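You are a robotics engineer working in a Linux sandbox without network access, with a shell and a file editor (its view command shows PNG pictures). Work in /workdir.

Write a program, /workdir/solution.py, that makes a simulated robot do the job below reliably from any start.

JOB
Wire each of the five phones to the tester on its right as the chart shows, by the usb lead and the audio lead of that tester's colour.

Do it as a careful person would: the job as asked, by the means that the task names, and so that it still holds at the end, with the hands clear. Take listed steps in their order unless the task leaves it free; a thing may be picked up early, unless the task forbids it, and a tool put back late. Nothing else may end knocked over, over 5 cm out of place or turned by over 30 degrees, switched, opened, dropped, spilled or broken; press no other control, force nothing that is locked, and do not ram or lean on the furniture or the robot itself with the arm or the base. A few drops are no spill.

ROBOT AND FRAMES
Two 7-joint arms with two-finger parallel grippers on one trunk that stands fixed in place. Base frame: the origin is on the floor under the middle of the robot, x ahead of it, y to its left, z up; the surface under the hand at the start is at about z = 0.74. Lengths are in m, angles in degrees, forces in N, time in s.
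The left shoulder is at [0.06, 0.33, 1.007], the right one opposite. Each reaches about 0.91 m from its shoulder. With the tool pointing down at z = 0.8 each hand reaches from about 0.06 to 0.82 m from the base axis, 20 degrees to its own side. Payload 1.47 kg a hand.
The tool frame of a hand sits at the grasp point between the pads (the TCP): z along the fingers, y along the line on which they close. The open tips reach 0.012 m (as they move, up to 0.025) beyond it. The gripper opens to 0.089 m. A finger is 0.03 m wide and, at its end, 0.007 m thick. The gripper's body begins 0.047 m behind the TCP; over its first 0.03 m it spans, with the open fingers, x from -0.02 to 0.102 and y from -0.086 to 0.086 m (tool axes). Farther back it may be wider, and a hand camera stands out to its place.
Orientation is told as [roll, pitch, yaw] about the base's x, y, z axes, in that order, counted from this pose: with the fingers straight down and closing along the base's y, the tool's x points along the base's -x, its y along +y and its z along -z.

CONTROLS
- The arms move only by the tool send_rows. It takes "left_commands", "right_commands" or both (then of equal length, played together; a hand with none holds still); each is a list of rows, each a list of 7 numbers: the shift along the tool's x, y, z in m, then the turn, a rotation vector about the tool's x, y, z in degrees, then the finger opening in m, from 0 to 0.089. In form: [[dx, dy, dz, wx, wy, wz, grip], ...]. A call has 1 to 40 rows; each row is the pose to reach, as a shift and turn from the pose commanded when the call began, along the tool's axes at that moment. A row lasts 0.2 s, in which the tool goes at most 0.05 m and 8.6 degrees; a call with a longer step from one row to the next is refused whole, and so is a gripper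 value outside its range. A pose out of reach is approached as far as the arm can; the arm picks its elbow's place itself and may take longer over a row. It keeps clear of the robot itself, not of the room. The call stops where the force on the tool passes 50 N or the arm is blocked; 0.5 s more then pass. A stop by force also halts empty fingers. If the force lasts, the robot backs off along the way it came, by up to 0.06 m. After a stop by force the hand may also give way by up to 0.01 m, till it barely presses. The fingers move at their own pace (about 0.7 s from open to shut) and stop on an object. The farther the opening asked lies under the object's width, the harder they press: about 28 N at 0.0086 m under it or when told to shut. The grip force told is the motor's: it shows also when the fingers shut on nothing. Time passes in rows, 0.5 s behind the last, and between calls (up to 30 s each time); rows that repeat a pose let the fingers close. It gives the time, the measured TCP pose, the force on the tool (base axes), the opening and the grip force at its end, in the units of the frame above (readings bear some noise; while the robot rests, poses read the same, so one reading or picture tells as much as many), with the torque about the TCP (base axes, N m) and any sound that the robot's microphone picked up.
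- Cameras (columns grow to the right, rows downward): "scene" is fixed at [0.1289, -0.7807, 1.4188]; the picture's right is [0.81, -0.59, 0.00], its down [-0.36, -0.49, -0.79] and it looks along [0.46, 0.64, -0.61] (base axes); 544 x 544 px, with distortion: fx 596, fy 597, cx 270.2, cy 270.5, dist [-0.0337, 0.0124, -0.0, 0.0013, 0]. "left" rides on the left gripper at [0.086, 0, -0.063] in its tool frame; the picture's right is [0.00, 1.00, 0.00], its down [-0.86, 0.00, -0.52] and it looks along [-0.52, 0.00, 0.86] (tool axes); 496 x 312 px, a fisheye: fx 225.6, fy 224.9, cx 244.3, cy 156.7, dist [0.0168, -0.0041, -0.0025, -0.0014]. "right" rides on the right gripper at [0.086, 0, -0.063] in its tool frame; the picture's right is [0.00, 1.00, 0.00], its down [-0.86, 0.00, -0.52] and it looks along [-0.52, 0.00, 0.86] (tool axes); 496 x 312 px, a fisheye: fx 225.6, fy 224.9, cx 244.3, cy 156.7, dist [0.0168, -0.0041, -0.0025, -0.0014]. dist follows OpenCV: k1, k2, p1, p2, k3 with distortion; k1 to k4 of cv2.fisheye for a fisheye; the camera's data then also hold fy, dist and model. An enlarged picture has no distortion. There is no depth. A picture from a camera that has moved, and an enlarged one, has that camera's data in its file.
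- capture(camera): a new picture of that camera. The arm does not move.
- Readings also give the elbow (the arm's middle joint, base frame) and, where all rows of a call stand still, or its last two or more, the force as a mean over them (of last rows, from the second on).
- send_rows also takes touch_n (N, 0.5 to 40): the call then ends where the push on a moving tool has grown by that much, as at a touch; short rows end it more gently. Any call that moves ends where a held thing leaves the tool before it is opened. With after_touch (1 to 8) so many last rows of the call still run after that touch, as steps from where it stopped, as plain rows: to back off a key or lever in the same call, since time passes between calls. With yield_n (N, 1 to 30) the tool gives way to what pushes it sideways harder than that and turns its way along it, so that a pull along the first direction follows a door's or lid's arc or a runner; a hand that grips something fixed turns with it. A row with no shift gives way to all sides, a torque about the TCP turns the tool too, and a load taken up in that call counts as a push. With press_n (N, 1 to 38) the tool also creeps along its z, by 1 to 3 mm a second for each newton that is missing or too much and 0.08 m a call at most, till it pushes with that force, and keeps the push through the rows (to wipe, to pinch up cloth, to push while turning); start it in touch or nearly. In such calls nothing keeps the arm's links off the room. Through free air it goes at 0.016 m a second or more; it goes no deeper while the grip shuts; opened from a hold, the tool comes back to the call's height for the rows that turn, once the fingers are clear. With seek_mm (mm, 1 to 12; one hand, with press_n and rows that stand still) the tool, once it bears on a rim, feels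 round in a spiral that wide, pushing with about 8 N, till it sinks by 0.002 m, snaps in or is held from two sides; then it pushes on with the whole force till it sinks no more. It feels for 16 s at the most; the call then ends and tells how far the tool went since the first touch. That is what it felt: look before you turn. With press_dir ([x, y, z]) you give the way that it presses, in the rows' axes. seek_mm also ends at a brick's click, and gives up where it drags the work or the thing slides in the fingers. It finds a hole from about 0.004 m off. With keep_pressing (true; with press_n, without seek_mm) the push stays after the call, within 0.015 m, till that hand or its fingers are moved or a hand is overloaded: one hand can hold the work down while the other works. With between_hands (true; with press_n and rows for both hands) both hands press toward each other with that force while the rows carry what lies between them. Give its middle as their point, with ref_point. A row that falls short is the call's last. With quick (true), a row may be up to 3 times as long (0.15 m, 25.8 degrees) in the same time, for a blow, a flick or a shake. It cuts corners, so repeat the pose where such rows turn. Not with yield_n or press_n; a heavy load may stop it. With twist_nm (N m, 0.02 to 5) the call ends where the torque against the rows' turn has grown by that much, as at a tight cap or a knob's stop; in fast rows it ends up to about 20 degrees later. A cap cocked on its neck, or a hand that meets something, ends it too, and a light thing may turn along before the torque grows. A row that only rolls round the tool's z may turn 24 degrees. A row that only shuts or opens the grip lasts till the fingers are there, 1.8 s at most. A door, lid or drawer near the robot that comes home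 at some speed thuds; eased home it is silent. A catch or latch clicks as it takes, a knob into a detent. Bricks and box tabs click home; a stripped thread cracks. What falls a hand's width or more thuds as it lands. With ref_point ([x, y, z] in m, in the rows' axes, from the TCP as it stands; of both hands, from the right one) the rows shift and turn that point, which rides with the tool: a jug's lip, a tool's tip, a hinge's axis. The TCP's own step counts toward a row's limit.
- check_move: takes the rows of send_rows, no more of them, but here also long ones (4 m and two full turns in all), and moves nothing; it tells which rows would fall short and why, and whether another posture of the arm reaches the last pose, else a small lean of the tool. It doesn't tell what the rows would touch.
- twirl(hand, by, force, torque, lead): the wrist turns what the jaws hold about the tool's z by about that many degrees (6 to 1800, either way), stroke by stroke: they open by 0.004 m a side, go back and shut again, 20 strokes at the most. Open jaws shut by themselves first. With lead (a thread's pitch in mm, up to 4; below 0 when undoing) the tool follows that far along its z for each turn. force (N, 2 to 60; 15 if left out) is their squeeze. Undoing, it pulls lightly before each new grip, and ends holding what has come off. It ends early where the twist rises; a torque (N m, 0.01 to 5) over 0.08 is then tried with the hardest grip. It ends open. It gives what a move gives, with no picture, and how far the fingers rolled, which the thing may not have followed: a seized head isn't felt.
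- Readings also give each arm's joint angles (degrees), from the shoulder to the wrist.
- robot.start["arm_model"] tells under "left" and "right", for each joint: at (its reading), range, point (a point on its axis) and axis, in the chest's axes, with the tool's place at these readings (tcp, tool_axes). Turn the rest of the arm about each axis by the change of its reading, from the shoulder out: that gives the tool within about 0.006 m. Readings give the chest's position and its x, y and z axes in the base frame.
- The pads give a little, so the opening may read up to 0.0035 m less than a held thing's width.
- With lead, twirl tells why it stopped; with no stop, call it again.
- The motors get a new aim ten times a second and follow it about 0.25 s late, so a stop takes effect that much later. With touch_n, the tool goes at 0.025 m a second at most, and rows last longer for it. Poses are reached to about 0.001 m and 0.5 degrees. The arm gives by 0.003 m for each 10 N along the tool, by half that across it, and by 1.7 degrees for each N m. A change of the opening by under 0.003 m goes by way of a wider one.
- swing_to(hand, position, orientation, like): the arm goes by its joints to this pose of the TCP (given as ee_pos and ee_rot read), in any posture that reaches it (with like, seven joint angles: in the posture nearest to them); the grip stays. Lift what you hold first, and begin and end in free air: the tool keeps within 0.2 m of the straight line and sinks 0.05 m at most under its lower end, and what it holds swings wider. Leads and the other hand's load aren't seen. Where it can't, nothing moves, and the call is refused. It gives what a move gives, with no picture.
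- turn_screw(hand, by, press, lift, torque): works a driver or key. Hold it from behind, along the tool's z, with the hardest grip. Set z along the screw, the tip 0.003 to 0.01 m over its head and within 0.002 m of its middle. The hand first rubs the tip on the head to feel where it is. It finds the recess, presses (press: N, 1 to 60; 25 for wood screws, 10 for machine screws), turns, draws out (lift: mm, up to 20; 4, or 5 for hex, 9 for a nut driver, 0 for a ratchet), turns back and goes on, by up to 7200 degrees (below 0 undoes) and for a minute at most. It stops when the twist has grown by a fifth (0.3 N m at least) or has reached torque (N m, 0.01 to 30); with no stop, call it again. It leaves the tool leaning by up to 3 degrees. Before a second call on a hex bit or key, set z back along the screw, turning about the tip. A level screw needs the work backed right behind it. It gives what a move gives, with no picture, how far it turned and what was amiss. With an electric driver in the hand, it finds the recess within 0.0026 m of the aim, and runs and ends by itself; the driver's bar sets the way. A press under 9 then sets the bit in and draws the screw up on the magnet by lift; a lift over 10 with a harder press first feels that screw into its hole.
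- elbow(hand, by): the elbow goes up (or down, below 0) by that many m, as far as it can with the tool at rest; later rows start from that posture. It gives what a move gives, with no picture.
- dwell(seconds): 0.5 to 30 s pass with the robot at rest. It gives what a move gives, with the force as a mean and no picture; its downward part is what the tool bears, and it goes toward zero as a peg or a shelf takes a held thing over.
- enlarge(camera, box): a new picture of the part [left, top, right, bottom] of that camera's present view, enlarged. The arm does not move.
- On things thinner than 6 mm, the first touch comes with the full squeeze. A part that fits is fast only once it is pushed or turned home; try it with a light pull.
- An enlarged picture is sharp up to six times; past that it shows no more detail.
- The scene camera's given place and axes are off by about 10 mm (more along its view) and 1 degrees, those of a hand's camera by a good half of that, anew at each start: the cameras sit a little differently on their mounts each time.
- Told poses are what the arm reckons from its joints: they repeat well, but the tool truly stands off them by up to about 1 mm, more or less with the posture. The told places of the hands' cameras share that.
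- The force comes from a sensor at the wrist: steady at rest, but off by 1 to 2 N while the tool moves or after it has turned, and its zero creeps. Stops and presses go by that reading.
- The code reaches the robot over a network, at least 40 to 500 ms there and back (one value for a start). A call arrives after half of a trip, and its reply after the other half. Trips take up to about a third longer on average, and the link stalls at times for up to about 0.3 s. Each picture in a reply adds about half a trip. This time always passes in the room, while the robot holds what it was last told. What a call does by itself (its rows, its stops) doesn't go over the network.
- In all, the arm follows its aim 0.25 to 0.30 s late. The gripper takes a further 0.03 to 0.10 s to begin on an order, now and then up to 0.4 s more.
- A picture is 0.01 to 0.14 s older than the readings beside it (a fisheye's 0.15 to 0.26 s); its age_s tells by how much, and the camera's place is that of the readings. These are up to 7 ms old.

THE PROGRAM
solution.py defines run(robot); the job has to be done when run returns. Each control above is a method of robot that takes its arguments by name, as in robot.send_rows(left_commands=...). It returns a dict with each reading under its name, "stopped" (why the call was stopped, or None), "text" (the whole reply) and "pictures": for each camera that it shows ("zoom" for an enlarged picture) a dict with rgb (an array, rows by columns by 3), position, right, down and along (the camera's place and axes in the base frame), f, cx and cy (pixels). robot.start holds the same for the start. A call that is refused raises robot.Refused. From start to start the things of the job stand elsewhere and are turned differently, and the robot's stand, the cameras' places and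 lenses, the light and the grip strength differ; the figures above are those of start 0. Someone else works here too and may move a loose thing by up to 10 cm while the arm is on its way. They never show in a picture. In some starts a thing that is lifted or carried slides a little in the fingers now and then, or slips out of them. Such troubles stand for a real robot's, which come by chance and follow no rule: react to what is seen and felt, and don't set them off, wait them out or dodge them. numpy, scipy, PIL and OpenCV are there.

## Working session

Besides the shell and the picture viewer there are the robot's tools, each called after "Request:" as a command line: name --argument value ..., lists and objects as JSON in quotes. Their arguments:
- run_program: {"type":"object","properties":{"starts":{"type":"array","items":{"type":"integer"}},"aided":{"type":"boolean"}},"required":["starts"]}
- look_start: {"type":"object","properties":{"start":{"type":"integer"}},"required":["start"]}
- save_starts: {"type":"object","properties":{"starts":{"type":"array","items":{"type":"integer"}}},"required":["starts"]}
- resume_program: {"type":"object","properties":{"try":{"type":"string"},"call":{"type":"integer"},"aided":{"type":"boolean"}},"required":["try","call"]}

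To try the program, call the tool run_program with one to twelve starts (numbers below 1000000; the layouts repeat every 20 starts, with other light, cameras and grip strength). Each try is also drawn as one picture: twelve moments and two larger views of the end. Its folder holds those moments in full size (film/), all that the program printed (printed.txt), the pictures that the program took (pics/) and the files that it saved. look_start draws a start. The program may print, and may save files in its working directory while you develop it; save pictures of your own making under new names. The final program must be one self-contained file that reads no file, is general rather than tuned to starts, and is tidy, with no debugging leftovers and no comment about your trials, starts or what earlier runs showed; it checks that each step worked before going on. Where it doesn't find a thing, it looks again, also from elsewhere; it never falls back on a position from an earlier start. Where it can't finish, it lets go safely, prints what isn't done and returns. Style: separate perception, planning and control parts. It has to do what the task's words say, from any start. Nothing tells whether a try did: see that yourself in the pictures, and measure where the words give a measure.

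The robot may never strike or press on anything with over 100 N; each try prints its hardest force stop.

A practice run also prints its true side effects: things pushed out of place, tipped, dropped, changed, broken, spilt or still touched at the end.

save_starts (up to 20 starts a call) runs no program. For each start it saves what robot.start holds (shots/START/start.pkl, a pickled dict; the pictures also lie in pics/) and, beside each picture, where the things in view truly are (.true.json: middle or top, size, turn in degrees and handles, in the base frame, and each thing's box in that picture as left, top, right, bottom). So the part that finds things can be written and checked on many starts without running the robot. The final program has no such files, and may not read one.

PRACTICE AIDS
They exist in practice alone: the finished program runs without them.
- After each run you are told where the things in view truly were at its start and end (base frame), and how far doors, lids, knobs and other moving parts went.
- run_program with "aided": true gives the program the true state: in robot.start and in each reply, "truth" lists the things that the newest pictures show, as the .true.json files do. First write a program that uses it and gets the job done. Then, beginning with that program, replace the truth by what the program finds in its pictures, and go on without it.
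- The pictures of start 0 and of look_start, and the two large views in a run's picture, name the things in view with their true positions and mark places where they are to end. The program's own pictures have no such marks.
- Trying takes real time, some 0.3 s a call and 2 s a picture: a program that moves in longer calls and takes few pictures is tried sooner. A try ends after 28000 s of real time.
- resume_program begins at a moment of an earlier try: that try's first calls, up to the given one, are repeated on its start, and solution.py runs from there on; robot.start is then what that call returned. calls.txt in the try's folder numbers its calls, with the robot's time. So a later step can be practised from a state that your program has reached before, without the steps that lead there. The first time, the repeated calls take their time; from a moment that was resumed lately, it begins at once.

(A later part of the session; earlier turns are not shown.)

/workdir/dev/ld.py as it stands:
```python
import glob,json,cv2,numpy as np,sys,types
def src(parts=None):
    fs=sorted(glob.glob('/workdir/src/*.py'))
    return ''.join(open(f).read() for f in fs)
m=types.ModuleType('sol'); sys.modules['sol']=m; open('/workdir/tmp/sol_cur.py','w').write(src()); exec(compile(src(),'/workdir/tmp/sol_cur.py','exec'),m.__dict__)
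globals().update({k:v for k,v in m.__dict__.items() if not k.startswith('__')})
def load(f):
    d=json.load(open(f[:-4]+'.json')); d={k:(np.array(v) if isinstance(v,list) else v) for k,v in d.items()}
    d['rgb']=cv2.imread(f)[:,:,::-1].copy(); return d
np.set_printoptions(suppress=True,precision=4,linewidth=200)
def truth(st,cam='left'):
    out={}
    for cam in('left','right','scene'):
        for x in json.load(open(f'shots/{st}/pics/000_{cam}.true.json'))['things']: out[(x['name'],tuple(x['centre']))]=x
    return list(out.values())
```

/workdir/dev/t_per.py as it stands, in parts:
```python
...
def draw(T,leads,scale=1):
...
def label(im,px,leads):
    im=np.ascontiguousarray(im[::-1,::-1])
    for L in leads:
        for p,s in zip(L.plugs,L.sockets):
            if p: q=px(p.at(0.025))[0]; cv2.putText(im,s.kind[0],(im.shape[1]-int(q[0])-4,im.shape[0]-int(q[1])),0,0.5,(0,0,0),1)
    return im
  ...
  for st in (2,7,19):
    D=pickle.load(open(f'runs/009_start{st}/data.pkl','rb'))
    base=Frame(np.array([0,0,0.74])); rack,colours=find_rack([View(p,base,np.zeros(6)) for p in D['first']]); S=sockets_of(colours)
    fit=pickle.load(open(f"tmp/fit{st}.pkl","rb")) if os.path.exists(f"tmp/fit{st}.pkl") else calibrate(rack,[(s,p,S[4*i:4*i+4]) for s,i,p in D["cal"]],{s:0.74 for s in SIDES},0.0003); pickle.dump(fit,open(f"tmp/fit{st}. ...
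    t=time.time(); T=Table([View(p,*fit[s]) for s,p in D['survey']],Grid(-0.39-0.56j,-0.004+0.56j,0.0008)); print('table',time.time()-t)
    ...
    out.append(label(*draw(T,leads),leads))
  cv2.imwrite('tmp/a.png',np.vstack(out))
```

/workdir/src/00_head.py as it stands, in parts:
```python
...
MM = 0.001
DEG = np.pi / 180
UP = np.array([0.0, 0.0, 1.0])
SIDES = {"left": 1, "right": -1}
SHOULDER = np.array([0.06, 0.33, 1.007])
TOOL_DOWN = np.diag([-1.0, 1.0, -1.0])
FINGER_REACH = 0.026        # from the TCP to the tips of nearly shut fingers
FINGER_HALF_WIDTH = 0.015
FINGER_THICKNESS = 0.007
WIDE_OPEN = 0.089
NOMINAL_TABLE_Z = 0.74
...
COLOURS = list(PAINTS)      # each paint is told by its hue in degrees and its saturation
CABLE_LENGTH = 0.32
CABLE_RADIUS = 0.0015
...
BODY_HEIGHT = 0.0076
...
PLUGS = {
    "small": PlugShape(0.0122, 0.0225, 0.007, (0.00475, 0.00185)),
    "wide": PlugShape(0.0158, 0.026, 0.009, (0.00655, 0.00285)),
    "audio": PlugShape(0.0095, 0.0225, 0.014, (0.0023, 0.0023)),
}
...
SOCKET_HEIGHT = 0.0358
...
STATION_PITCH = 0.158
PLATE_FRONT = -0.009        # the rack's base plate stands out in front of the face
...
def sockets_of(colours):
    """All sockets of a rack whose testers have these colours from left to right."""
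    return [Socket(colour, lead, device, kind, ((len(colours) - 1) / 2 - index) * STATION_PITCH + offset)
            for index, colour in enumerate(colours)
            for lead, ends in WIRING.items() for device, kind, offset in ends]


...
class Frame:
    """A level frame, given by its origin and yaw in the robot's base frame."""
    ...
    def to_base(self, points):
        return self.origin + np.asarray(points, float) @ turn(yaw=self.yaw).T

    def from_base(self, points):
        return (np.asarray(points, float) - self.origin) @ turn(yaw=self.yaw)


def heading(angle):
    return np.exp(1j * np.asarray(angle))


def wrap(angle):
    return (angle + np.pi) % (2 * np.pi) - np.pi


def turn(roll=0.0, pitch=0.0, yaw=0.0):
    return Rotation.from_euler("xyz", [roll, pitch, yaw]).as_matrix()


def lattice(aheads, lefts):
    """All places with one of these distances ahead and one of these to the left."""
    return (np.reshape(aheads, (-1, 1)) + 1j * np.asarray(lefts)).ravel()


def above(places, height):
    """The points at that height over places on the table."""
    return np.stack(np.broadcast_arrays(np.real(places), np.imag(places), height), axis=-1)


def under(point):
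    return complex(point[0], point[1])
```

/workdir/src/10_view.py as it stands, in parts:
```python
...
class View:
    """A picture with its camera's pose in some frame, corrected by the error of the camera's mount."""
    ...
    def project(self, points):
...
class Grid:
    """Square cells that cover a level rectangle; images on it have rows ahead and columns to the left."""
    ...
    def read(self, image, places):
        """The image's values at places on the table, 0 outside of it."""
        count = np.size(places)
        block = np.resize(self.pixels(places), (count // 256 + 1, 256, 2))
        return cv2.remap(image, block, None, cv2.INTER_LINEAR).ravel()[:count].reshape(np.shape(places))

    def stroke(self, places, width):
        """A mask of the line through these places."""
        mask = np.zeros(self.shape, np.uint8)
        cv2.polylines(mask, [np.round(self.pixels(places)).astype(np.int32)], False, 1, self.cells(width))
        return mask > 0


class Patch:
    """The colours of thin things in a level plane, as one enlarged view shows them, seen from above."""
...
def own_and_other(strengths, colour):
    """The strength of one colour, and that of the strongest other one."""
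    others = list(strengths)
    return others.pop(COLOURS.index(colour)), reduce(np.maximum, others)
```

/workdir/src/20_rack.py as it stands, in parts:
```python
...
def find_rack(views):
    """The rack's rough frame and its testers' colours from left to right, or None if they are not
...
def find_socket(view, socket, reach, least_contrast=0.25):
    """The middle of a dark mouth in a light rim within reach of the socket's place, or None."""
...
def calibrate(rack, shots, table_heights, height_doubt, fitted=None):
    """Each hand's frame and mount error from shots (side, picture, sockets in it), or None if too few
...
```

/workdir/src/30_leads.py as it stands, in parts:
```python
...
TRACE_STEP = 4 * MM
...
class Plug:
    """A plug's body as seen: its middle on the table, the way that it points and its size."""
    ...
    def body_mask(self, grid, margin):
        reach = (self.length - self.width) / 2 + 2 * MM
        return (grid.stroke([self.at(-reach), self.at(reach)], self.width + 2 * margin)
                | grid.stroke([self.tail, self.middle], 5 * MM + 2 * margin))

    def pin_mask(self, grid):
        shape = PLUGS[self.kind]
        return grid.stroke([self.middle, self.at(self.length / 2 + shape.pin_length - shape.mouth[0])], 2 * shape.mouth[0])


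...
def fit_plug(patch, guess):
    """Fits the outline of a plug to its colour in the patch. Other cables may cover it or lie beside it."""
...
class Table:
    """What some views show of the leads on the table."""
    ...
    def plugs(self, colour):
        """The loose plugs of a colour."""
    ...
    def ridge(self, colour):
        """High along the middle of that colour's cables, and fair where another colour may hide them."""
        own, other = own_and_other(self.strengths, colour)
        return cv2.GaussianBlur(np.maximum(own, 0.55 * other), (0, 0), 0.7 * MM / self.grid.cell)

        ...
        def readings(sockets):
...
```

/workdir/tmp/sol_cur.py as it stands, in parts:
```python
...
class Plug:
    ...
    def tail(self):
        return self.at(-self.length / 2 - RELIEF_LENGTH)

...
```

```bash
cd /workdir && rm src/*.old && cat > src/40_plan.py <<'E'
# ======================================================================================
# Planning: reach, grasps, landing places and the next step
# ======================================================================================

GRASP_BACK = 0.018          # from a plug body's front to the middle of the fingers
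LANDING_GAP = 0.081         # between the plugs of a lead that is laid down by its bend
LANDING_REACH = 0.156       # from the fingers that lay it down to the middles of the plugs
NEAR_ENOUGH = 0.125         # from a plug to its socket, for the other plug to stay where it is
WRIST_HEIGHT, WRIST_OFFSET, ARM_REACH = 0.273, 0.076, 0.605


def pose_at(place, height, yaw=0.0, pitch=0.0, roll=0.0):
    return np.array([place.real, place.imag, height, roll, pitch, yaw], float)


def own_yaw(side, yaw):
    """That yaw, counted within the range through which this hand's wrist can turn."""
    middle = SIDES[side] * 120 * DEG
    return middle + wrap(yaw - middle)


def nearer_side(frame, places):
    return "left" if frame.to_base(above(np.mean(places), 0))[1] > 0 else "right"


def lean_to_reach(side, frame, point):
    """The least pitch with which a hand that faces the rack gets its finger tips to a point."""
    shoulder = frame.from_base(SHOULDER * [1, SIDES[side], 1])
    for pitch in np.arange(0, -16, -1) * DEG:
        arm = point + WRIST_HEIGHT * turn(pitch=pitch) @ UP - shoulder
        if np.hypot(abs(under(arm)) - WRIST_OFFSET, arm[2]) < ARM_REACH:
            break
    return pitch


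@dataclass
class Grasp:
    """Where the finger tips go down, along which way the thing lies between them, and how open they are."""
    place: complex
    yaw: float
    opening: float

    def footprint(self):
        half = self.opening / 2 + FINGER_THICKNESS
        offsets = lattice(np.linspace(-FINGER_HALF_WIDTH, FINGER_HALF_WIDTH, 13), np.linspace(-half, half, 13))
        return self.place + offsets * heading(self.yaw)


class Room:
    """How far each place on the table is from the nearest thing in the way."""

    def __init__(self, table, seated, plugs=(), path=None):
        """The plugs and the path of cable given are those about to be taken, and not in the way."""
        grid = self.grid = table.grid
        taken = table.strengths > 0.4
        for plug in plugs:
            taken[COLOURS.index(plug.colour)] &= ~plug.body_mask(grid, 2.5 * MM)
            cable = plug.tail - np.array([0, 0.012]) * heading(plug.yaw) if path is None else path
            taken[COLOURS.index(plug.colour)] &= ~grid.stroke(cable, 8 * MM)
        taken = taken.any(axis=0) | (grid.places.real > PLATE_FRONT)
        for plug in (plug for found in table.found.values() for plug in found if plug not in plugs):
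            taken |= plug.pin_mask(grid)
        for socket in seated:
            shape = PLUGS[socket.kind]
            taken |= grid.stroke(lattice([0, shape.width / 2 - shape.length], [socket.left]), shape.width)
            taken |= grid.stroke(lattice([0, -0.05], [socket.left]), 4 * MM)
        self.distances = cv2.distanceTransform((~taken).astype(np.uint8), cv2.DIST_L2, 3) * np.float32(grid.cell)

    def at(self, places):
        return self.grid.read(self.distances, places)

    def crowding(self, places, wanted):
        """From 0 where all the places (last axis) have the room wanted, to 1 where one has none."""
        return np.square(1 - np.minimum(self.at(places).min(axis=-1) / wanted, 1))


def plug_grasp(plug, room):
    """A grasp of a plug's body whose fingers meet nothing else, or None."""
    for back, margin in product([GRASP_BACK, GRASP_BACK + 4 * MM], [4.5 * MM, 3 * MM, 2 * MM]):
        grasp = Grasp(plug.at(plug.length / 2 - back), plug.yaw, max(PLUGS[plug.kind].width, plug.width) + 2 * margin)
        if room.at(grasp.footprint()).min() > 1 * MM:
            return grasp
    return None


def cable_grasps(path, indices, room):
    """Yields (index, grasp, cost) for grasps of a cable at these points of its path."""
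    for index in (index for index in indices if 4 <= index < len(path) - 4):
        held = path[index - 4:index + 5]
        rest = path[np.abs(np.arange(len(path)) - index) > 10]
        for skew in np.array([0, -15, 15]) * DEG:
            yaw = np.angle(held[-1] - held[0]) + skew
            lefts = ((held - path[index]) / heading(yaw)).imag
            grasp = Grasp(path[index] + 0.5j * (lefts.min() + lefts.max()) * heading(yaw), yaw, np.ptp(lefts) + 0.010)
            footprint = grasp.footprint()
            blocked = np.mean(room.at(footprint) < 1.5 * MM) + np.mean(np.abs(footprint[:, None] - rest).min(axis=1) < 3 * MM)
            yield index, grasp, 2 * abs(skew) + 2 * room.crowding(footprint, 5 * MM) + 6 * (blocked > 0) + 40 * blocked


def crossings_over(table, lead):
    """How many other cables lie across a lead."""
    own, other = (table.grid.read(image, np.interp(np.arange(0, len(lead.path) - 1, 0.25), range(len(lead.path)), lead.path))
                  for image in own_and_other(table.strengths, lead.colour))
    return ndimage.label((other > 0.5) & (own < 0.4))[1]


@dataclass
class Relay:
    """Lift a lead by its bend, and lay it down with its plugs either side of a landing place."""
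    side: str
    lead: Lead
    grasp: Grasp            # its yaw points along the cable, with the inner side of the bend on the right
    index: int
    landing: complex


@dataclass
class PlugIn:
    """Take these plugs, one after the other, to these sockets."""
    side: str
    pairs: list


class Planner:
    """Keeps count of what is done and what was tried, and picks the next step from a look at the table."""

    def __init__(self, sockets, frame):
        self.sockets, self.frame = sockets, frame
        self.seated = set()
        self.failures = Counter()
        self.landings = {}

    @property
    def open_sockets(self):
        return [socket for socket in self.sockets if socket not in self.seated]

    def next_step(self, table):
        leads = [lead for colour in COLOURS for lead in table.leads(colour, self.open_sockets) if any(lead.plugs)]
        offers = []
        for lead in leads:
            offer = self.plug_in(table, lead) or self.relay(table, lead)
            if offer:
                offers.append((offer[0] + 3 * self.failures[lead.colour, lead.name], offer[1]))
        log('offers', [(round(float(c), 1), type(s).__name__, (s.lead.colour, s.lead.name) if hasattr(s, 'lead') else str(s.pairs[0][1])) for c, s in sorted(offers, key=lambda o: o[0])])  #DBG
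        return min(offers, key=lambda offer: offer[0])[1] if offers else None

    def plug_in(self, table, lead):
        if not all(lead.plugs):
            return None
        pairs = list(zip(lead.plugs, lead.sockets))
        side = nearer_side(self.frame, [1j * socket.left for socket in lead.sockets])
        for plug, socket in pairs:
            near = abs(plug.middle - 1j * socket.left) < NEAR_ENOUGH or len(pairs) == 1
            if not (near and -25 * DEG < SIDES[side] * plug.yaw < 60 * DEG and plug_grasp(plug, Room(table, self.seated, [plug]))):
                return None
        if np.mean([socket.left - plug.middle.imag for plug, socket in pairs]) < 0:
            pairs.reverse()
        return -20, PlugIn(side, pairs)

    def relay(self, table, lead):
        if len(lead.sockets) < 2:
            return None
        room = Room(table, self.seated, [plug for plug in lead.plugs if plug], lead.path)
        middle = (len(lead.path) - 1) / 2 if lead.whole else CABLE_LENGTH / 2 / TRACE_STEP
        grasps = [(cost + abs(index - middle) / 2.5, index, grasp)
                  for index, grasp, cost in cable_grasps(lead.path, range(round(middle) - 12, round(middle) + 13), room)]
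        cost, index, grasp = min(grasps, key=lambda offer: offer[0])
        if ((lead.path[index - 16:index + 17].mean() - grasp.place) / heading(grasp.yaw)).imag > 0:
            grasp.yaw += np.pi
        landing_cost, landing = self.landing(lead, room)
        usb_waits = any(socket.colour == lead.colour and socket.lead == "usb" for socket in self.open_sockets)
        cost += landing_cost + 1.5 * crossings_over(table, lead) + 3 * (not lead.whole) + 6 * (usb_waits and lead.name != "usb")
        return cost, Relay(nearer_side(self.frame, [grasp.place, landing]), lead, grasp, index, landing)

    def landing(self, lead, room):
        """The cost and the place of the best landing before a lead's station."""
        station = np.mean([socket.left for socket in lead.sockets])
        places = lattice(np.arange(-0.11, -0.049, 0.005), station + np.arange(-0.072, 0.073, 0.003))
        costs = np.abs((places - (1j * station - 0.06)) / 0.05) ** 2
        for left in (LANDING_GAP / 2, -LANDING_GAP / 2):
            costs += 20 * room.crowding(places[:, None] + lattice(np.arange(-0.024, 0.021, 0.004), [left]), 0.028)
            costs += 2 * room.crowding(places[:, None] + lattice(np.arange(-0.05, 0.03, 0.005), [left]), 0.012)
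        for earlier in self.landings.get((lead.colour, lead.name), []):
            costs += 3 * np.exp(-np.abs((places - earlier) / 0.012) ** 2)
        return costs.min(), places[costs.argmin()]


E
cat > src/50_control.py <<'E'
# ======================================================================================
# Control: hands
# ======================================================================================

ROW_TIME, ROWS_PER_CALL = 0.2, 40
MAX_STEP, MAX_TURN = 0.045, 8 * DEG
SWING_ROWS = 4              # a hanging lead swings to and fro in about that many rows


class Setback(Exception):
    """A step did not work. The hands let go, and the table is looked at afresh."""


def tool_frame(pose):
    """The TCP and the tool's axes for a pose (x, y, z, roll, pitch, yaw) of the finger tips."""
    axes = turn(*pose[3:]) @ TOOL_DOWN
    return pose[:3] - FINGER_REACH * axes[:, 2], axes


def raised(pose, height):
    return np.array([*pose[:2], height, *pose[3:]])


def along_legs(waypoints, speed, smoothing=2, rest=0):
    """Poses, one for each row, along straight legs; smoothed over some rows, with some at rest after them."""
    waypoints = np.array(waypoints)
    legs = np.diff(waypoints, axis=0)
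    turns = np.linalg.norm(legs[:, 3:], axis=1)
    lengths = np.linalg.norm(legs[:, :3], axis=1) + FINGER_REACH * turns
    marks = np.append(0, np.cumsum(np.maximum(lengths / min(speed * ROW_TIME, MAX_STEP), turns / MAX_TURN) + 1e-6))
    count = int(np.ceil(marks[-1]))
    progress = np.arange(2 - smoothing, count + smoothing + rest) / count * marks[-1]
    return np.stack([np.convolve(np.interp(progress, marks, column), np.ones(smoothing) / smoothing, "valid")
                     for column in waypoints.T], axis=1)


class Hand:
    """One arm with its gripper and camera. Poses are those of the middle of the finger tips."""

    def __init__(self, body, side):
        self.body, self.side, self.sign = body, side, SIDES[side]
        self.frame, self.mount_error = Frame(NOMINAL_TABLE_Z * UP), np.zeros(6)
        self.pose = self.measured_pose()
        self.opening = min(self.width, WIDE_OPEN)
        self.first_view = self.view_of(body.readings["pictures"][side])
        self.first_tool = tool_frame(self.pose)

    @property
    def width(self):
        return self.body.readings[f"{self.side}_grip_width"]

    @property
    def force(self):
        return np.array(self.body.readings[f"{self.side}_contact_force"])

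    def use_frame(self, frame, mount_error):
        point = frame.from_base(self.frame.to_base(self.pose[:3]))
        self.pose = np.array([*point, *self.pose[3:5], self.pose[5] + self.frame.yaw - frame.yaw])
        self.frame, self.mount_error = frame, mount_error

    def measured_pose(self):
        angles = np.radians(self.body.readings[f"{self.side}_ee_rot"])
        angles[2] = own_yaw(self.side, angles[2] - self.frame.yaw)
        tcp = self.frame.from_base(self.body.readings[f"{self.side}_ee_pos"])
        return np.append(tcp - FINGER_REACH * turn(*angles) @ UP, angles)

    def is_astray(self):
        gap = self.measured_pose() - self.pose
        return np.linalg.norm(gap[:3]) > 2.5 * MM or np.linalg.norm(gap[3:]) > 1.5 * DEG

    def rows(self, poses):
        origin, axes = tool_frame(self.pose)
        rows = []
        for tcp, new_axes in map(tool_frame, poses):
            twist = Rotation.from_matrix(axes.T @ new_axes).as_rotvec(degrees=True)
            rows.append([*((tcp - origin) @ axes).tolist(), *twist.tolist(), float(self.opening)])
        return rows

    def go(self, *waypoints, speed=0.2, smoothing=2, rest=0, **options):
        """Moves through the waypoints; tells whether it got there without a stop."""
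        return self.body.play({self: along_legs([self.pose, *waypoints], speed, smoothing, rest)}, **options)

    def grip(self, opening, *waypoints, speed=0.15):
        """Sets the fingers, then moves on through the waypoints, if any."""
        self.opening = opening
        path = along_legs([self.pose, *waypoints], speed) if waypoints else [self.pose]
        self.body.play({self: np.array([self.pose, *path])})
        return self.width

    def view_of(self, picture):
        return View(picture, self.frame, self.mount_error)

    def look(self):
        return self.view_of(self.body.robot.capture(camera=self.side)["pictures"][self.side])

    def look_at(self, points):
        """An enlarged view that holds these points, as far as the camera sees them."""
        tcp, axes = tool_frame(self.measured_pose())
        first_tcp, first_axes = self.first_tool
        pixels = self.first_view.project(first_tcp + (np.reshape(points, (-1, 3)) - tcp) @ axes @ first_axes.T)
        size = np.array(self.first_view.rgb.shape[1::-1])
        low = np.clip(pixels.min(axis=0), 0, size - 30)
        high = np.clip(pixels.max(axis=0), low + 30, size)
        box = [int(value) for value in (*low, *high)]
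        return self.view_of(self.body.robot.enlarge(camera=self.side, box=box)["pictures"]["zoom"])


class Body:
    """The link to the robot, with its newest readings."""

    def __init__(self, robot):
        self.robot, self.readings = robot, robot.start
        self.hands = {side: Hand(self, side) for side in SIDES}

    def play(self, paths, **options):
        """Plays paths of poses for one hand or both; tells whether they ran without a stop."""
        length = max(map(len, paths.values()))
        turns_far = any(np.ptp(path[:, 5]) > 160 * DEG for path in paths.values())
        for indices in np.array_split(np.arange(length), np.ceil(length / (20 if turns_far else ROWS_PER_CALL))):
            parts = {hand: path[np.minimum(indices, len(path) - 1)] for hand, path in paths.items()}
            commands = {f"{hand.side}_commands": hand.rows(part) for hand, part in parts.items()}
            self.readings = self.robot.send_rows(**commands, **options)
            for hand, part in parts.items():
                hand.pose = hand.measured_pose() if self.readings["stopped"] else part[-1]
                log('   ', hand.side[0], '%.1f' % self.readings['time'], len(part), mm(part[-1]), 'err', mm(hand.measured_pose() - part[-1]), 'F', hand.force.round(1), 'w %.1f' % (hand.width * 1000), 'j7 %.0f' % self.readings[hand.side + '_joint angles'][6], self.readings['stopped'] or '', self.readings.get('heard', ''))  #DBG
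            if self.readings["stopped"]:
                return False
        return True

    def travel(self, routes):
        """Takes empty hands through free air along their waypoints, and lets them come to rest."""
        for _ in range(3):
            self.play({hand: along_legs([hand.pose, *route], speed=0.22, rest=2) for hand, route in routes.items()})
            for hand in filter(Hand.is_astray, routes):
                hand.pose = hand.measured_pose()
            routes = {hand: route[-1:] for hand, route in routes.items() if np.abs(hand.pose - route[-1]).max() > 1e-6}
            if not routes:
                return True
        return False


E
cat > src/60_skills.py <<'E'
# ======================================================================================
# Control: the steps of the job
# ======================================================================================

TABLE_GRID = Grid(-0.39 - 0.56j, -0.004 + 0.56j, 0.8 * MM)
HOVER_HEIGHT = 0.075
TIP_GAP = 0.3 * MM          # between the finger tips and the table in a grasp
STAND_OFF = 0.045           # from a held plug's body to the face, where both are looked at
PUSH_FORCE = 16
HANG_LENGTH = 0.175         # of a lead that is held by the middle of its cable

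# For the pictures that calibrate a hand's camera: station, distance, height, then yaw, pitch and roll in degrees.
CALIBRATION_POSES = [(1, 0.17, 0.17, 0, -10, 0), (1, 0.07, 0.07, -15, -5, 0), (1, 0.07, 0.07, 45, -5, 0),
                     (1, 0.07, 0.07, 0, -10, 18), (1, 0.07, 0.07, 0, -10, -18), (1, 0.07, 0.07, 0, -32, 0),
                     (2, 0.07, 0.06, 0, 0, 0), (0.5, 0.07, 0.06, 0, 0, 0)]


class Worker:
    """Carries out the steps that the planner picks, and checks each of them."""

    def __init__(self, robot):
        self.body = Body(robot)
        self.hands = self.body.hands
        self.planner = None

    # ---- Getting one's bearings

    def set_up(self):
        """Finds the rack, calibrates the hands' cameras on its sockets and feels for the table."""
        found = self.look_for_rack()
        if found is None:
            raise Setback("the rack of stations is not to be seen")
        rack, colours = found
        sockets = sockets_of(colours)
        self.planner = Planner(sockets, rack)
        for hand in self.hands.values():
            hand.use_frame(rack, hand.mount_error)
        shots = [shot for pose in CALIBRATION_POSES for shot in self.calibration_shots(sockets, *pose)]
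        fitted = calibrate(rack, shots, dict.fromkeys(SIDES, NOMINAL_TABLE_Z), 2 * MM)
        if fitted is None:
            raise Setback("the sockets are not to be seen")
        for side, hand in self.hands.items():
            hand.use_frame(*fitted[side])
        log('cal1', fitted)  #DBG
        room = Room(self.survey(), ())
        heights = {side: self.feel_table(hand, room) for side, hand in self.hands.items()}
        fitted = calibrate(rack, shots, heights, 0.3 * MM, fitted) or fitted
        for side, hand in self.hands.items():
            hand.use_frame(*fitted[side])
        log('cal2', heights, fitted)  #DBG
        save('cal', (rack, shots, heights, fitted))  #DBG

    def look_for_rack(self):
        views = []
        for ahead, aside, height, pitch in [(0.40, 0.25, 0.29, -15), (0.36, 0.16, 0.33, -20), (0.48, 0.32, 0.30, -10)]:
            for hand in self.hands.values():
                hand.use_frame(Frame(NOMINAL_TABLE_Z * UP), hand.mount_error)
                hand.opening = WIDE_OPEN
            self.body.travel({hand: [pose_at(complex(ahead, hand.sign * aside), height, pitch=pitch * DEG)]
                              for hand in self.hands.values()})
            views += [hand.look() for hand in self.hands.values()]
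            found = find_rack(views) or find_rack(views[-2:])
            if found:
                return found
        return None

    def calibration_shots(self, sockets, station, distance, height, yaw, pitch, roll):
        middles = {hand: 1j * hand.sign * max(station, 0.8) * STATION_PITCH for hand in self.hands.values()}
        self.body.travel({hand: [pose_at(middle - distance * heading(hand.sign * yaw * DEG), height,
                                         hand.sign * yaw * DEG, pitch * DEG, hand.sign * roll * DEG)]
                          for hand, middle in middles.items()})
        return [(hand.side, hand.look_at(above(middle + np.array([-0.075j, 0.075j]), SOCKET_HEIGHT)).picture,
                 [socket for socket in sockets if abs(socket.left - middle.imag) < 0.07])
                for hand, middle in middles.items()]

    def feel_table(self, hand, room):
        """The table's height in the base frame, as this hand feels it at a free place."""
        places = lattice(np.arange(-0.24, -0.04, 0.005), hand.sign * np.arange(0.05, 0.4, 0.005))
        rooms = np.minimum(room.at(places[:, None] + [-0.01, 0, 0.01]).min(axis=1), 0.025)
        place = places[np.argmax(rooms - 0.03 * np.abs(places + 0.07 - 0.2j * hand.sign))]
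        hand.opening = 0.005
        self.approach(hand, pose_at(place, 0.06), pose_at(place, 0.007))
        touched = not hand.go(pose_at(place, -0.012), speed=0.005, smoothing=1, touch_n=2.5)
        height = hand.frame.to_base(hand.measured_pose()[:3])[2]
        hand.go(pose_at(place, HOVER_HEIGHT))
        return height if touched else hand.frame.origin[2]

    # ---- Looking and getting about

    def route(self, hand, *waypoints):
        """The waypoints, led in by a rise clear of the rack if the hand is low."""
        return [raised(hand.pose, HOVER_HEIGHT), *waypoints] if hand.pose[2] < 0.06 else list(waypoints)

    def approach(self, hand, *waypoints):
        """Brings one empty hand to its work while the other gets out of its way."""
        other, = (other for other in self.hands.values() if other is not hand)
        routes = {hand: self.route(hand, *waypoints)}
        if other.sign * (other.pose[1] - waypoints[-1][1]) < 0.42 or other.pose[2] < 0.2:
            aside = max(0.3, min(0.45, other.sign * waypoints[-1][1] + 0.43))
            routes[other] = self.route(other, pose_at(complex(-0.14, other.sign * aside), 0.28, pitch=15 * DEG))
        if not self.body.travel(routes) and np.abs(hand.pose - waypoints[-1]).max() > 1e-6:
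            raise Setback("the hand did not get to its place")

    def survey(self):
        """Looks at the whole table from above, with both hands."""
        for hand in self.hands.values():
            hand.opening = WIDE_OPEN if hand.pose[2] > 0.06 else hand.opening
        self.body.travel({hand: self.route(hand, pose_at(complex(-0.14, hand.sign * 0.24), 0.28, pitch=15 * DEG))
                          for hand in self.hands.values()})
        views = [hand.look_at(above(lattice([-0.37, 0], [hand.sign * aside]), 0))
                 for hand in self.hands.values() for aside in (0.12, 0.37)]
        save('survey', (views, set(self.planner.seated)))  #DBG
        return Table(views, TABLE_GRID)

    def look_closely(self, hand, place, yaw, pitch=0.0, height=BODY_HEIGHT / 2):
        """Hovers over a place with open fingers and looks at what lies there."""
        hand.opening = 0.06
        self.approach(hand, pose_at(place, HOVER_HEIGHT, yaw, pitch))
        view = hand.look_at(above(place + lattice([-0.05, 0.045], [-0.045, 0.045]) * heading(yaw), 0))
        low, high = place - 0.06 - 0.06j, place + 0.06 + 0.06j
        save('close', (view, low, high, height, set(self.planner.seated)))  #DBG
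        return Table([view], Grid(low, complex(min(high.real, -0.004), high.imag), 0.4 * MM), height)

    def take(self, hand, grasp, yaw, pitch=0.0):
        """Goes down round a thing and shuts the fingers on it; gives its width."""
        pose = pose_at(grasp.place, TIP_GAP + FINGER_HALF_WIDTH * np.sin(abs(pitch)), yaw, pitch)
        hand.opening = grasp.opening
        over = [raised(pose, height) for height in (0.045, 0.016)]
        path = np.vstack([along_legs([hand.pose, *over], speed=0.08), along_legs([over[1], pose], speed=0.03)])
        if not self.body.play({hand: path}):
            raise Setback("the fingers met something on the way down")
        return hand.grip(0.0)

    def let_go(self):
        """After a setback: puts down what a hand holds, and raises the hands."""
        for hand in self.hands.values():
            if hand.opening == 0:
                hand.grip(hand.width + 0.006, raised(hand.pose, max(hand.pose[2], HOVER_HEIGHT)))

    # ---- Laying a lead afresh

    def relay(self, step):
        hand, lead, grasp = self.hands[step.side], step.lead, step.grasp
        self.planner.landings.setdefault((lead.colour, lead.name), []).append(step.landing)
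        last_yaw = hand.sign * np.pi / 2
        yaw = own_yaw(hand.side, grasp.yaw + last_yaw - np.pi / 2)
        table = self.look_closely(hand, grasp.place, yaw, height=CABLE_RADIUS)
        shift = find_cable_again(table, lead.colour, lead.path[step.index - 8:step.index + 9])
        log('relay', lead.colour, lead.name, step.index, len(lead.path), 'grasp', cmm(grasp.place), round(grasp.yaw / DEG), 'open %.1f' % (grasp.opening * 1000), 'shift', shift is not None and cmm(shift), 'landing', cmm(step.landing))  #DBG
        if shift is None:
            raise Setback("the lead is no longer where it was")
        width = self.take(hand, replace(grasp, place=grasp.place + shift), yaw)
        if not 0.4 * MM < width < 2.6 * MM:
            raise Setback("the fingers did not get just one cable")

        start = grasp.place + shift
        ends = np.mean([plug.middle for plug in lead.plugs if plug]) - start
        lopsided = abs(step.index * TRACE_STEP - ((len(lead.path) - 1) * TRACE_STEP if lead.whole else CABLE_LENGTH) / 2)
        hang = HANG_LENGTH + lopsided
        ends *= min(1, (start.real + 0.06) / -ends.real if start.real + ends.real > -0.06 else 1)
        angles = np.linspace(0, np.pi / 2, 7)[1:]
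        lift = [pose_at(start + ends * (1 - np.cos(angle)), hang * np.sin(angle), yaw) for angle in angles]
        spot = step.landing - LANDING_REACH + HANG_LENGTH
        carry = [raised(lift[-1], hang + 0.05), pose_at(spot, hang + 0.05, last_yaw)]
        lay = [pose_at(spot - hang * (1 - np.cos(angle)), max(hang * np.cos(angle), 0.012), last_yaw) for angle in [0, *angles]]
        lay = [pose_at(spot - hang * np.sin(angle), max(hang * np.cos(angle), 0.012), last_yaw) for angle in [0, *angles]]
        if not (hand.go(*lift, *carry, speed=0.16, smoothing=SWING_ROWS) and hand.width > 0.4 * MM
                and hand.go(*lay, speed=0.12, smoothing=SWING_ROWS)):
            raise Setback("the lead slipped")
        hand.grip(0.012, raised(hand.pose, HOVER_HEIGHT))

    # ---- Plugging in

    def plug_in(self, step):
        for plug, socket in step.pairs:
            hand = self.hands[step.side]
            pitch = lean_to_reach(hand.side, hand.frame, socket.point - [GRASP_BACK, 0, 0])
            reach = self.take_plug(hand, plug, socket, pitch)
            self.insert(hand, socket, reach)

    def take_plug(self, hand, plug, socket, pitch):
        """Finds the plug again and takes it; gives the way from the finger tips to the front of its body."""
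        def wrist_yaw(plug):
            return hand.sign * max(hand.sign * own_yaw(hand.side, plug.yaw), -12 * DEG)

        table = self.look_closely(hand, plug.at(plug.length / 2 - GRASP_BACK), wrist_yaw(plug), pitch)
        alike = [seen for seen in table.plugs(plug.colour) if seen.kind == socket.kind]
        log('close', socket, 'was', cmm(plug.middle), round(plug.yaw / DEG), [(cmm(p.middle), round(p.yaw / DEG), '%.1fx%.1f m%.2f' % (p.length * 1e3, p.width * 1e3, p.misfit)) for p in table.plugs(plug.colour)])  #DBG
        if not alike:
            raise Setback("the plug is no longer where it was")
        plug = min(alike, key=lambda seen: abs(seen.middle - plug.middle))
        grasp = plug_grasp(plug, Room(table, self.planner.seated, [plug]))
        yaw = wrist_yaw(plug)
        if grasp is None or abs(wrap(yaw - plug.yaw)) > 15 * DEG:
            raise Setback("the plug cannot be taken as it lies")
        grasp.opening += plug.length * abs(wrap(yaw - plug.yaw))
        width = self.take(hand, grasp, yaw, pitch)
        if abs(width - PLUGS[socket.kind].width) > 1.1 * MM:
            raise Setback("the fingers did not get the plug")
        tips = hand.measured_pose()
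        return np.array([((plug.front - under(tips)) / heading(plug.yaw)).real, 0, BODY_HEIGHT / 2 - tips[2]])

    def insert(self, hand, socket, reach):
        shape = PLUGS[socket.kind]
        home = np.append(socket.point - reach, [0, hand.pose[4], 0])
        ready = home - [STAND_OFF, 0, 0, 0, 0, 0]
        if not hand.go(raised(hand.pose, 0.046), raised(ready, 0.046), ready, speed=0.1, rest=2):
            raise Setback("the plug slipped")
        front = hand.measured_pose()[:3] + reach
        expected = Plug(socket.colour, under(front) - shape.length / 2, 0.0, shape.length, shape.width)
        view = hand.look_at([*above(expected.at(lattice([-0.024], [-0.015, 0.015])), front[2]), socket.point + 0.012 * UP])
        held = fit_plug(Patch(view, Grid(expected.middle - 0.03 - 0.02j, expected.middle + 0.03 + 0.02j, 0.3 * MM), front[2]), expected)
        mouth = find_socket(view, socket, 4 * MM)
        save('held', (view, expected, held, socket, front))  #DBG
        log('held', socket, 'reach', mm(reach), 'plug', cmm(held.middle - expected.middle), 'front', cmm(held.front - expected.front), 'yaw %.1f %.1fx%.1f m%.2f' % (held.yaw / DEG, held.length * 1e3, held.width * 1e3, held.misfit), 'mouth', mouth is not None and mm(mouth - socket.point))  #DBG
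        if mouth is not None:
            home[1] += mouth[1] - socket.left - (held.middle - expected.middle).imag
        before = home - [shape.pin_length + 5 * MM, 0, 0, 0, 0, 0]
        path = np.vstack([along_legs([hand.pose, before], 0.025, smoothing=1),
                          along_legs([before, home + [6 * MM, 0, 0, 0, 0, 0]], 0.01, smoothing=1)])
        self.body.play({hand: path}, touch_n=PUSH_FORCE)
        snapped = "snap" in self.body.readings.get("heard", "")
        log('push', snapped, mm(hand.measured_pose() - home))  #DBG
        if not snapped and hand.measured_pose()[0] < home[0] - 3 * MM and hand.width > shape.width / 2:
            self.body.play({hand: hand.pose[None]}, press_n=PUSH_FORCE, seek_mm=4, press_dir=tool_frame(hand.pose)[1][0].tolist())
            hand.pose = hand.measured_pose()
            snapped = "snap" in self.body.readings.get("heard", "")
            log('seek', snapped, mm(hand.measured_pose() - home), self.body.readings['text'][-300:])  #DBG
        if not snapped:
            hand.go(ready, pose_at(under(ready) - 0.015, BODY_HEIGHT / 2 - reach[2] + 1 * MM, pitch=ready[4]), speed=0.05)
            raise Setback("the plug did not go in")
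        self.planner.seated.add(socket)
        hand.grip(shape.width + 5 * MM, raised(hand.pose, HOVER_HEIGHT), speed=0.1)

    # ---- The whole job

    def work(self):
        self.set_up()
        for _ in range(ROUNDS):
            if not self.planner.open_sockets:
                break
            step = self.planner.next_step(self.survey())
            if step is None:
                break
            try:
                self.relay(step) if isinstance(step, Relay) else self.plug_in(step)
            except Setback as setback:
                log('SETBACK', setback)  #DBG
                lead = step.lead.sockets[0] if isinstance(step, Relay) else step.pairs[0][1]
                self.planner.failures[lead.colour, lead.lead] += 1
                self.let_go()
        self.survey()


E
cat >> src/30_leads.py <<'E'
def find_cable_again(table, colour, piece):
    """The small shift at which a piece of cable shows in another view, or None."""
    shifts = lattice(*[np.arange(-0.008, 0.0081, 0.0005)] * 2)
    shares = table.grid.read(table.ridge(colour), shifts[:, None] + piece).mean(axis=1) - 8 * np.abs(shifts)
    return shifts[shares.argmax()] if shares.max() > 0.62 else None


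E
cat > dev/tail.py <<'E'
import pickle as _pk, time as _tm, collections as _co
_n=_co.Counter(); _t0=_tm.time()
np.set_printoptions(suppress=True,precision=4,linewidth=250)
def log(*a):
    with open('log.txt','a') as f: print(*a,file=f)
def save(name,x):
    def plain(o):
        if isinstance(o,View): return dict(_='View',picture=o.picture,position=o.position,axes=o.axes)
        if isinstance(o,(Plug,Socket,Frame)): return dict(_=type(o).__name__,**o.__dict__)
        if isinstance(o,(list,tuple,set)): return [plain(i) for i in o]
        if isinstance(o,dict) and 'rgb' not in o: return {k:plain(v) for k,v in o.items()}
        return o
    _n[name]+=1; _pk.dump(plain(x),open('%s%02d.pkl'%(name,_n[name]),'wb')); log('saved',name,_n[name],'wall %.0f'%(_tm.time()-_t0))
def mm(p):
    p=np.array(p,float); return '['+' '.join(['%.1f'%(v*1000) for v in p[:3]]+['%.1f'%(v/DEG) for v in p[3:]])+']'
def cmm(c): return '(%.1f,%.1f)'%(c.real*1000,c.imag*1000)
E
cat > dev/main1.py <<'E'
ROUNDS=8
def run(robot):
    w=Worker(robot); w.work(); print(len(w.planner.seated),'seated', 'wall %.0f'%(_tm.time()-_t0))
E
cat >> dev/ld.py <<'E'
import pickle
def unplain(o):
    if isinstance(o,dict) and '_' in o:
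        d=dict(o); t=d.pop('_')
        if t=='View':
            v=View.__new__(View); v.__dict__.update(d); v.rgb=d['picture']['rgb']; return v
        return m.__dict__[t](**d)
    if isinstance(o,list): return [unplain(i) for i in o]
    if isinstance(o,dict) and 'rgb' not in o: return {k:unplain(v) for k,v in o.items()}
    return o
def lp(f): return unplain(pickle.load(open(f,'rb')))
def mm(p):
    p=np.array(p,float); return '['+' '.join(['%.1f'%(v*1000) for v in p[:3]]+['%.1f'%(v/DEG) for v in p[3:]])+']'
def cmm(c): return '(%.1f,%.1f)'%(c.real*1000,c.imag*1000)
m.log=print; m.save=lambda *a:None; m.mm=mm; m.cmm=cmm
E
cat > dev/t_plan.py <<'E'
import sys; sys.path.insert(0,'dev')
from t_per import *
out=[]
for st in (2,7,19):
    D=pickle.load(open(f'runs/009_start{st}/data.pkl','rb')); fit=pickle.load(open(f"tmp/fit{st}.pkl","rb")); S=sockets_of(COLOURS)
    T=Table([View(p,*fit[s]) for s,p in D['survey']],TABLE_GRID); P=Planner(S,fit['left'][0])
    leads=[L for c in COLOURS for L in T.leads(c,S)]
    t=time.time(); step=P.next_step(T); print(time.time()-t)
    im,px=draw(T,leads)
    for L in leads:
        c,s=P.relay(T,L); f=s.grasp.footprint(); cv2.polylines(im,[px(f[[0,12,-1,-13]])],True,(0,0,0),1)
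        col=[(0,0,255),(0,200,255),(0,170,0),(255,80,0),(200,0,160)][COLOURS.index(L.colour)]
        for d in (0.0405j,-0.0405j): cv2.circle(im,tuple(map(int,px(s.landing+d)[0])),7,col,2 if L.name=='usb' else 1)
    out.append(label(im,px,leads))
cv2.imwrite('tmp/a.png',np.vstack(out))
E
python3 dev/t_plan.py
```

```text
offers [(-20.0, 'PlugIn', 'green audio lead into the tester'), (1.5, 'Relay', ('red', 'usb')), (2.7, 'Relay', ('green', 'usb')), (5.3, 'Relay', ('purple', 'usb')), (6.6, 'Relay', ('yellow', 'usb')), (7.7, 'Relay', ('blue', 'usb')), (8.8, 'Relay', ('purple', 'audio')), (12.8, 'Relay', ('red', 'audio')), (14.2, 'Relay', ('yellow', 'audio')), (16.6, 'Relay', ('blue', 'audio'))]
1.8336656093597412
offers [(0.6, 'Relay', ('blue', 'usb')), (5.3, 'Relay', ('purple', 'usb')), (10.9, 'Relay', ('purple', 'audio')), (12.9, 'Relay', ('green', 'usb')), (14.9, 'Relay', ('red', 'audio')), (16.9, 'Relay', ('yellow', 'audio')), (18.9, 'Relay', ('red', 'usb')), (19.0, 'Relay', ('blue', 'audio')), (19.9, 'Relay', ('yellow', 'usb')), (34.8, 'Relay', ('green', 'audio'))]
1.93715238571167
offers [(-20.0, 'PlugIn', 'red audio lead into the tester'), (-20.0, 'PlugIn', 'blue usb lead into the tester'), (1.9, 'Relay', ('red', 'usb')), (4.7, 'Relay', ('purple', 'usb')), (11.3, 'Relay', ('purple', 'audio')), (11.4, 'Relay', ('green', 'audio')), (12.2, 'Relay', ('yellow', 'usb')), (18.0, 'Relay', ('yellow', 'audio')), (18.2, 'Relay', ('green', 'usb')), (18.9, 'Relay', ('blue', 'audio'))]
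1.8313677310943604
```

View /workdir/tmp/a.png

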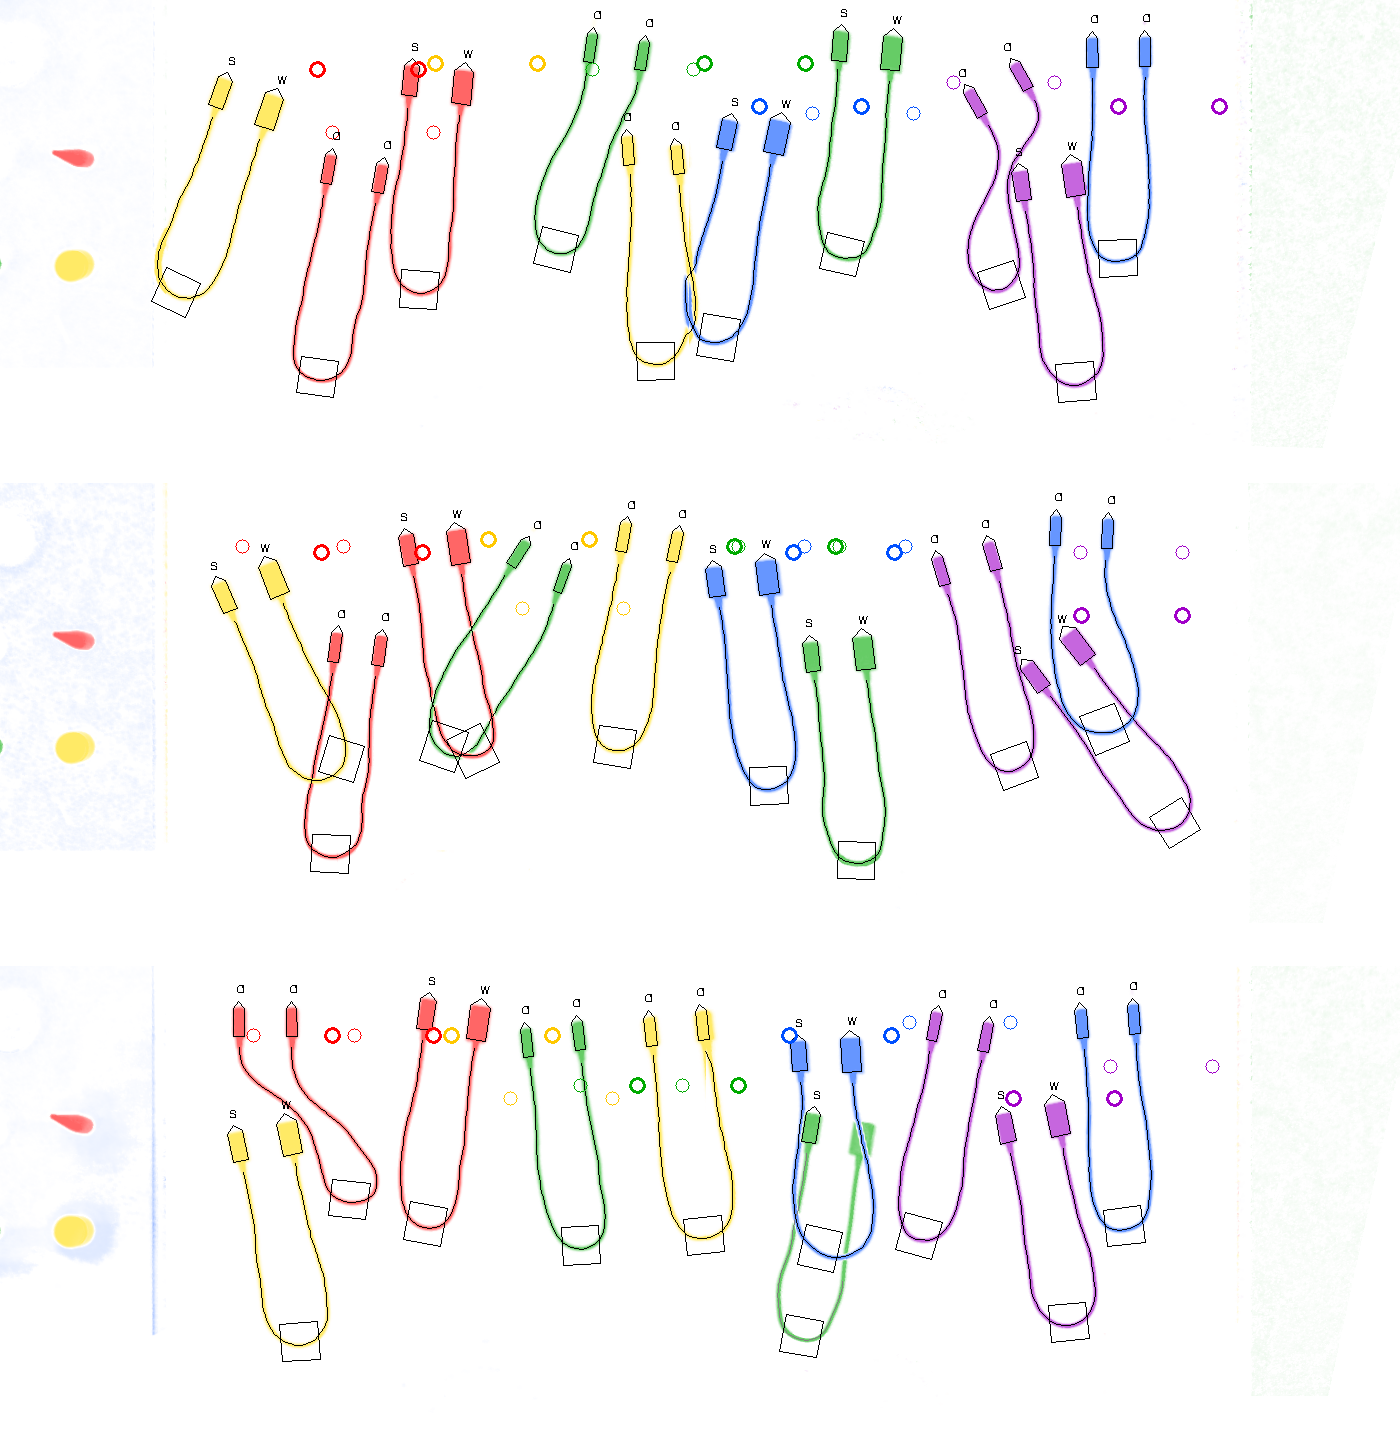

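```bash
cd /workdir && python3 - <<'E'
s=open('src/40_plan.py').read()
s=s.replace("range(round(middle) - 12, round(middle) + 13)","range(round(middle) - 20, round(middle) + 21)")
s=s.replace('''        if not all(lead.plugs):
            return None''','''        if not all(lead.plugs) or (len(lead.sockets) == 2 and (lead.colour, lead.name) not in self.landings):
            return None''')
s=s.replace("lead.path[index - 16:index + 17]","lead.path[max(index - 16, 0):index + 17]")
open('src/40_plan.py','w').write(s)
s=open('src/60_skills.py').read()
s=s.replace('''        lay = [pose_at(spot - hang * (1 - np.cos(angle)), max(hang * np.cos(angle), 0.012), last_yaw) for angle in [0, *angles]]
''','')
open('src/60_skills.py','w').write(s)
E
cat > dev/mk.sh <<'E'
#!/bin/bash
cd /workdir && cat src/*.py dev/tail.py dev/${1:-main1}.py > solution.py && python3 -c "import ast;ast.parse(open('solution.py').read())" && (python3 -m pyflakes solution.py 2>/dev/null || true)
E
chmod +x dev/mk.sh; dev/mk.sh
```

```text
(no output)
```

Request:
run_program --starts '[0]'

```text
start 0: the program ran to its end; ended at 301 s after 160 calls; force stops 0; side effects: none; picture: runs/010_start0/film.png
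truly, at the start (base frame, m): red charging lead middle [0.37, 0.101, 0.743]; red small usb plug middle [0.468, 0.123, 0.744], turned -90.0 degrees; red wide usb plug middle [0.468, 0.081, 0.744], turned -90.0 degrees; red audio lead middle [0.34, 0.16, 0.742]; red audio plug middle [0.433, 0.205, 0.744], turned -76.0 degrees; red audio plug middle [0.443, 0.164, 0.744], turned -76.0 degrees; yellow charging lead middle [0.398, 0.369, 0.742]; yellow small usb plug middle [0.495, 0.345, 0.744], turned -116.0 degrees; yellow wide usb plug middle [0.477, 0.307, 0.744], turned -116.0 degrees; yellow audio lead middle [0.387, 0.027, 0.742]; yellow audio plug middle [0.489, 0.011, 0.744], turned -110.0 degrees; yellow audio plug middle [0.474, -0.029, 0.744], turned -109.0 degrees; green charging lead middle [0.405, -0.165, 0.742]; green small usb plug middle [0.504, -0.15, 0.744], turned -93.0 degrees; green wide usb plug middle [0.501, -0.192, 0.744], turned -93.0 degrees; green audio lead middle [0.44, 0.123, 0.742]
truly, at the end (base frame, m): red charging lead middle [0.494, 0.276, 0.76]; red small usb plug middle [0.589, 0.306, 0.776], turned -90.0 degrees; red wide usb plug middle [0.589, 0.247, 0.776], turned -90.0 degrees; red audio lead middle [0.336, 0.16, 0.742]; red audio plug middle [0.429, 0.205, 0.744], turned -82.0 degrees; red audio plug middle [0.439, 0.161, 0.744], turned -71.0 degrees; yellow charging lead middle [0.398, 0.369, 0.742]; yellow small usb plug middle [0.495, 0.345, 0.744], turned -116.0 degrees; yellow wide usb plug middle [0.477, 0.307, 0.744], turned -116.0 degrees; yellow audio lead middle [0.387, 0.026, 0.742]; yellow audio plug middle [0.489, 0.011, 0.744], turned -110.0 degrees; yellow audio plug middle [0.474, -0.029, 0.744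], turned -109.0 degrees; green charging lead middle [0.494, -0.04, 0.76]; green small usb plug middle [0.589, -0.009, 0.776], turned -90.0 degrees; green wide usb plug middle [0.589, -0.069, 0.776], turned -90.0 degrees; green audio lead middle [0.44, 0.123, 0.742]
6 seated wall 614
```

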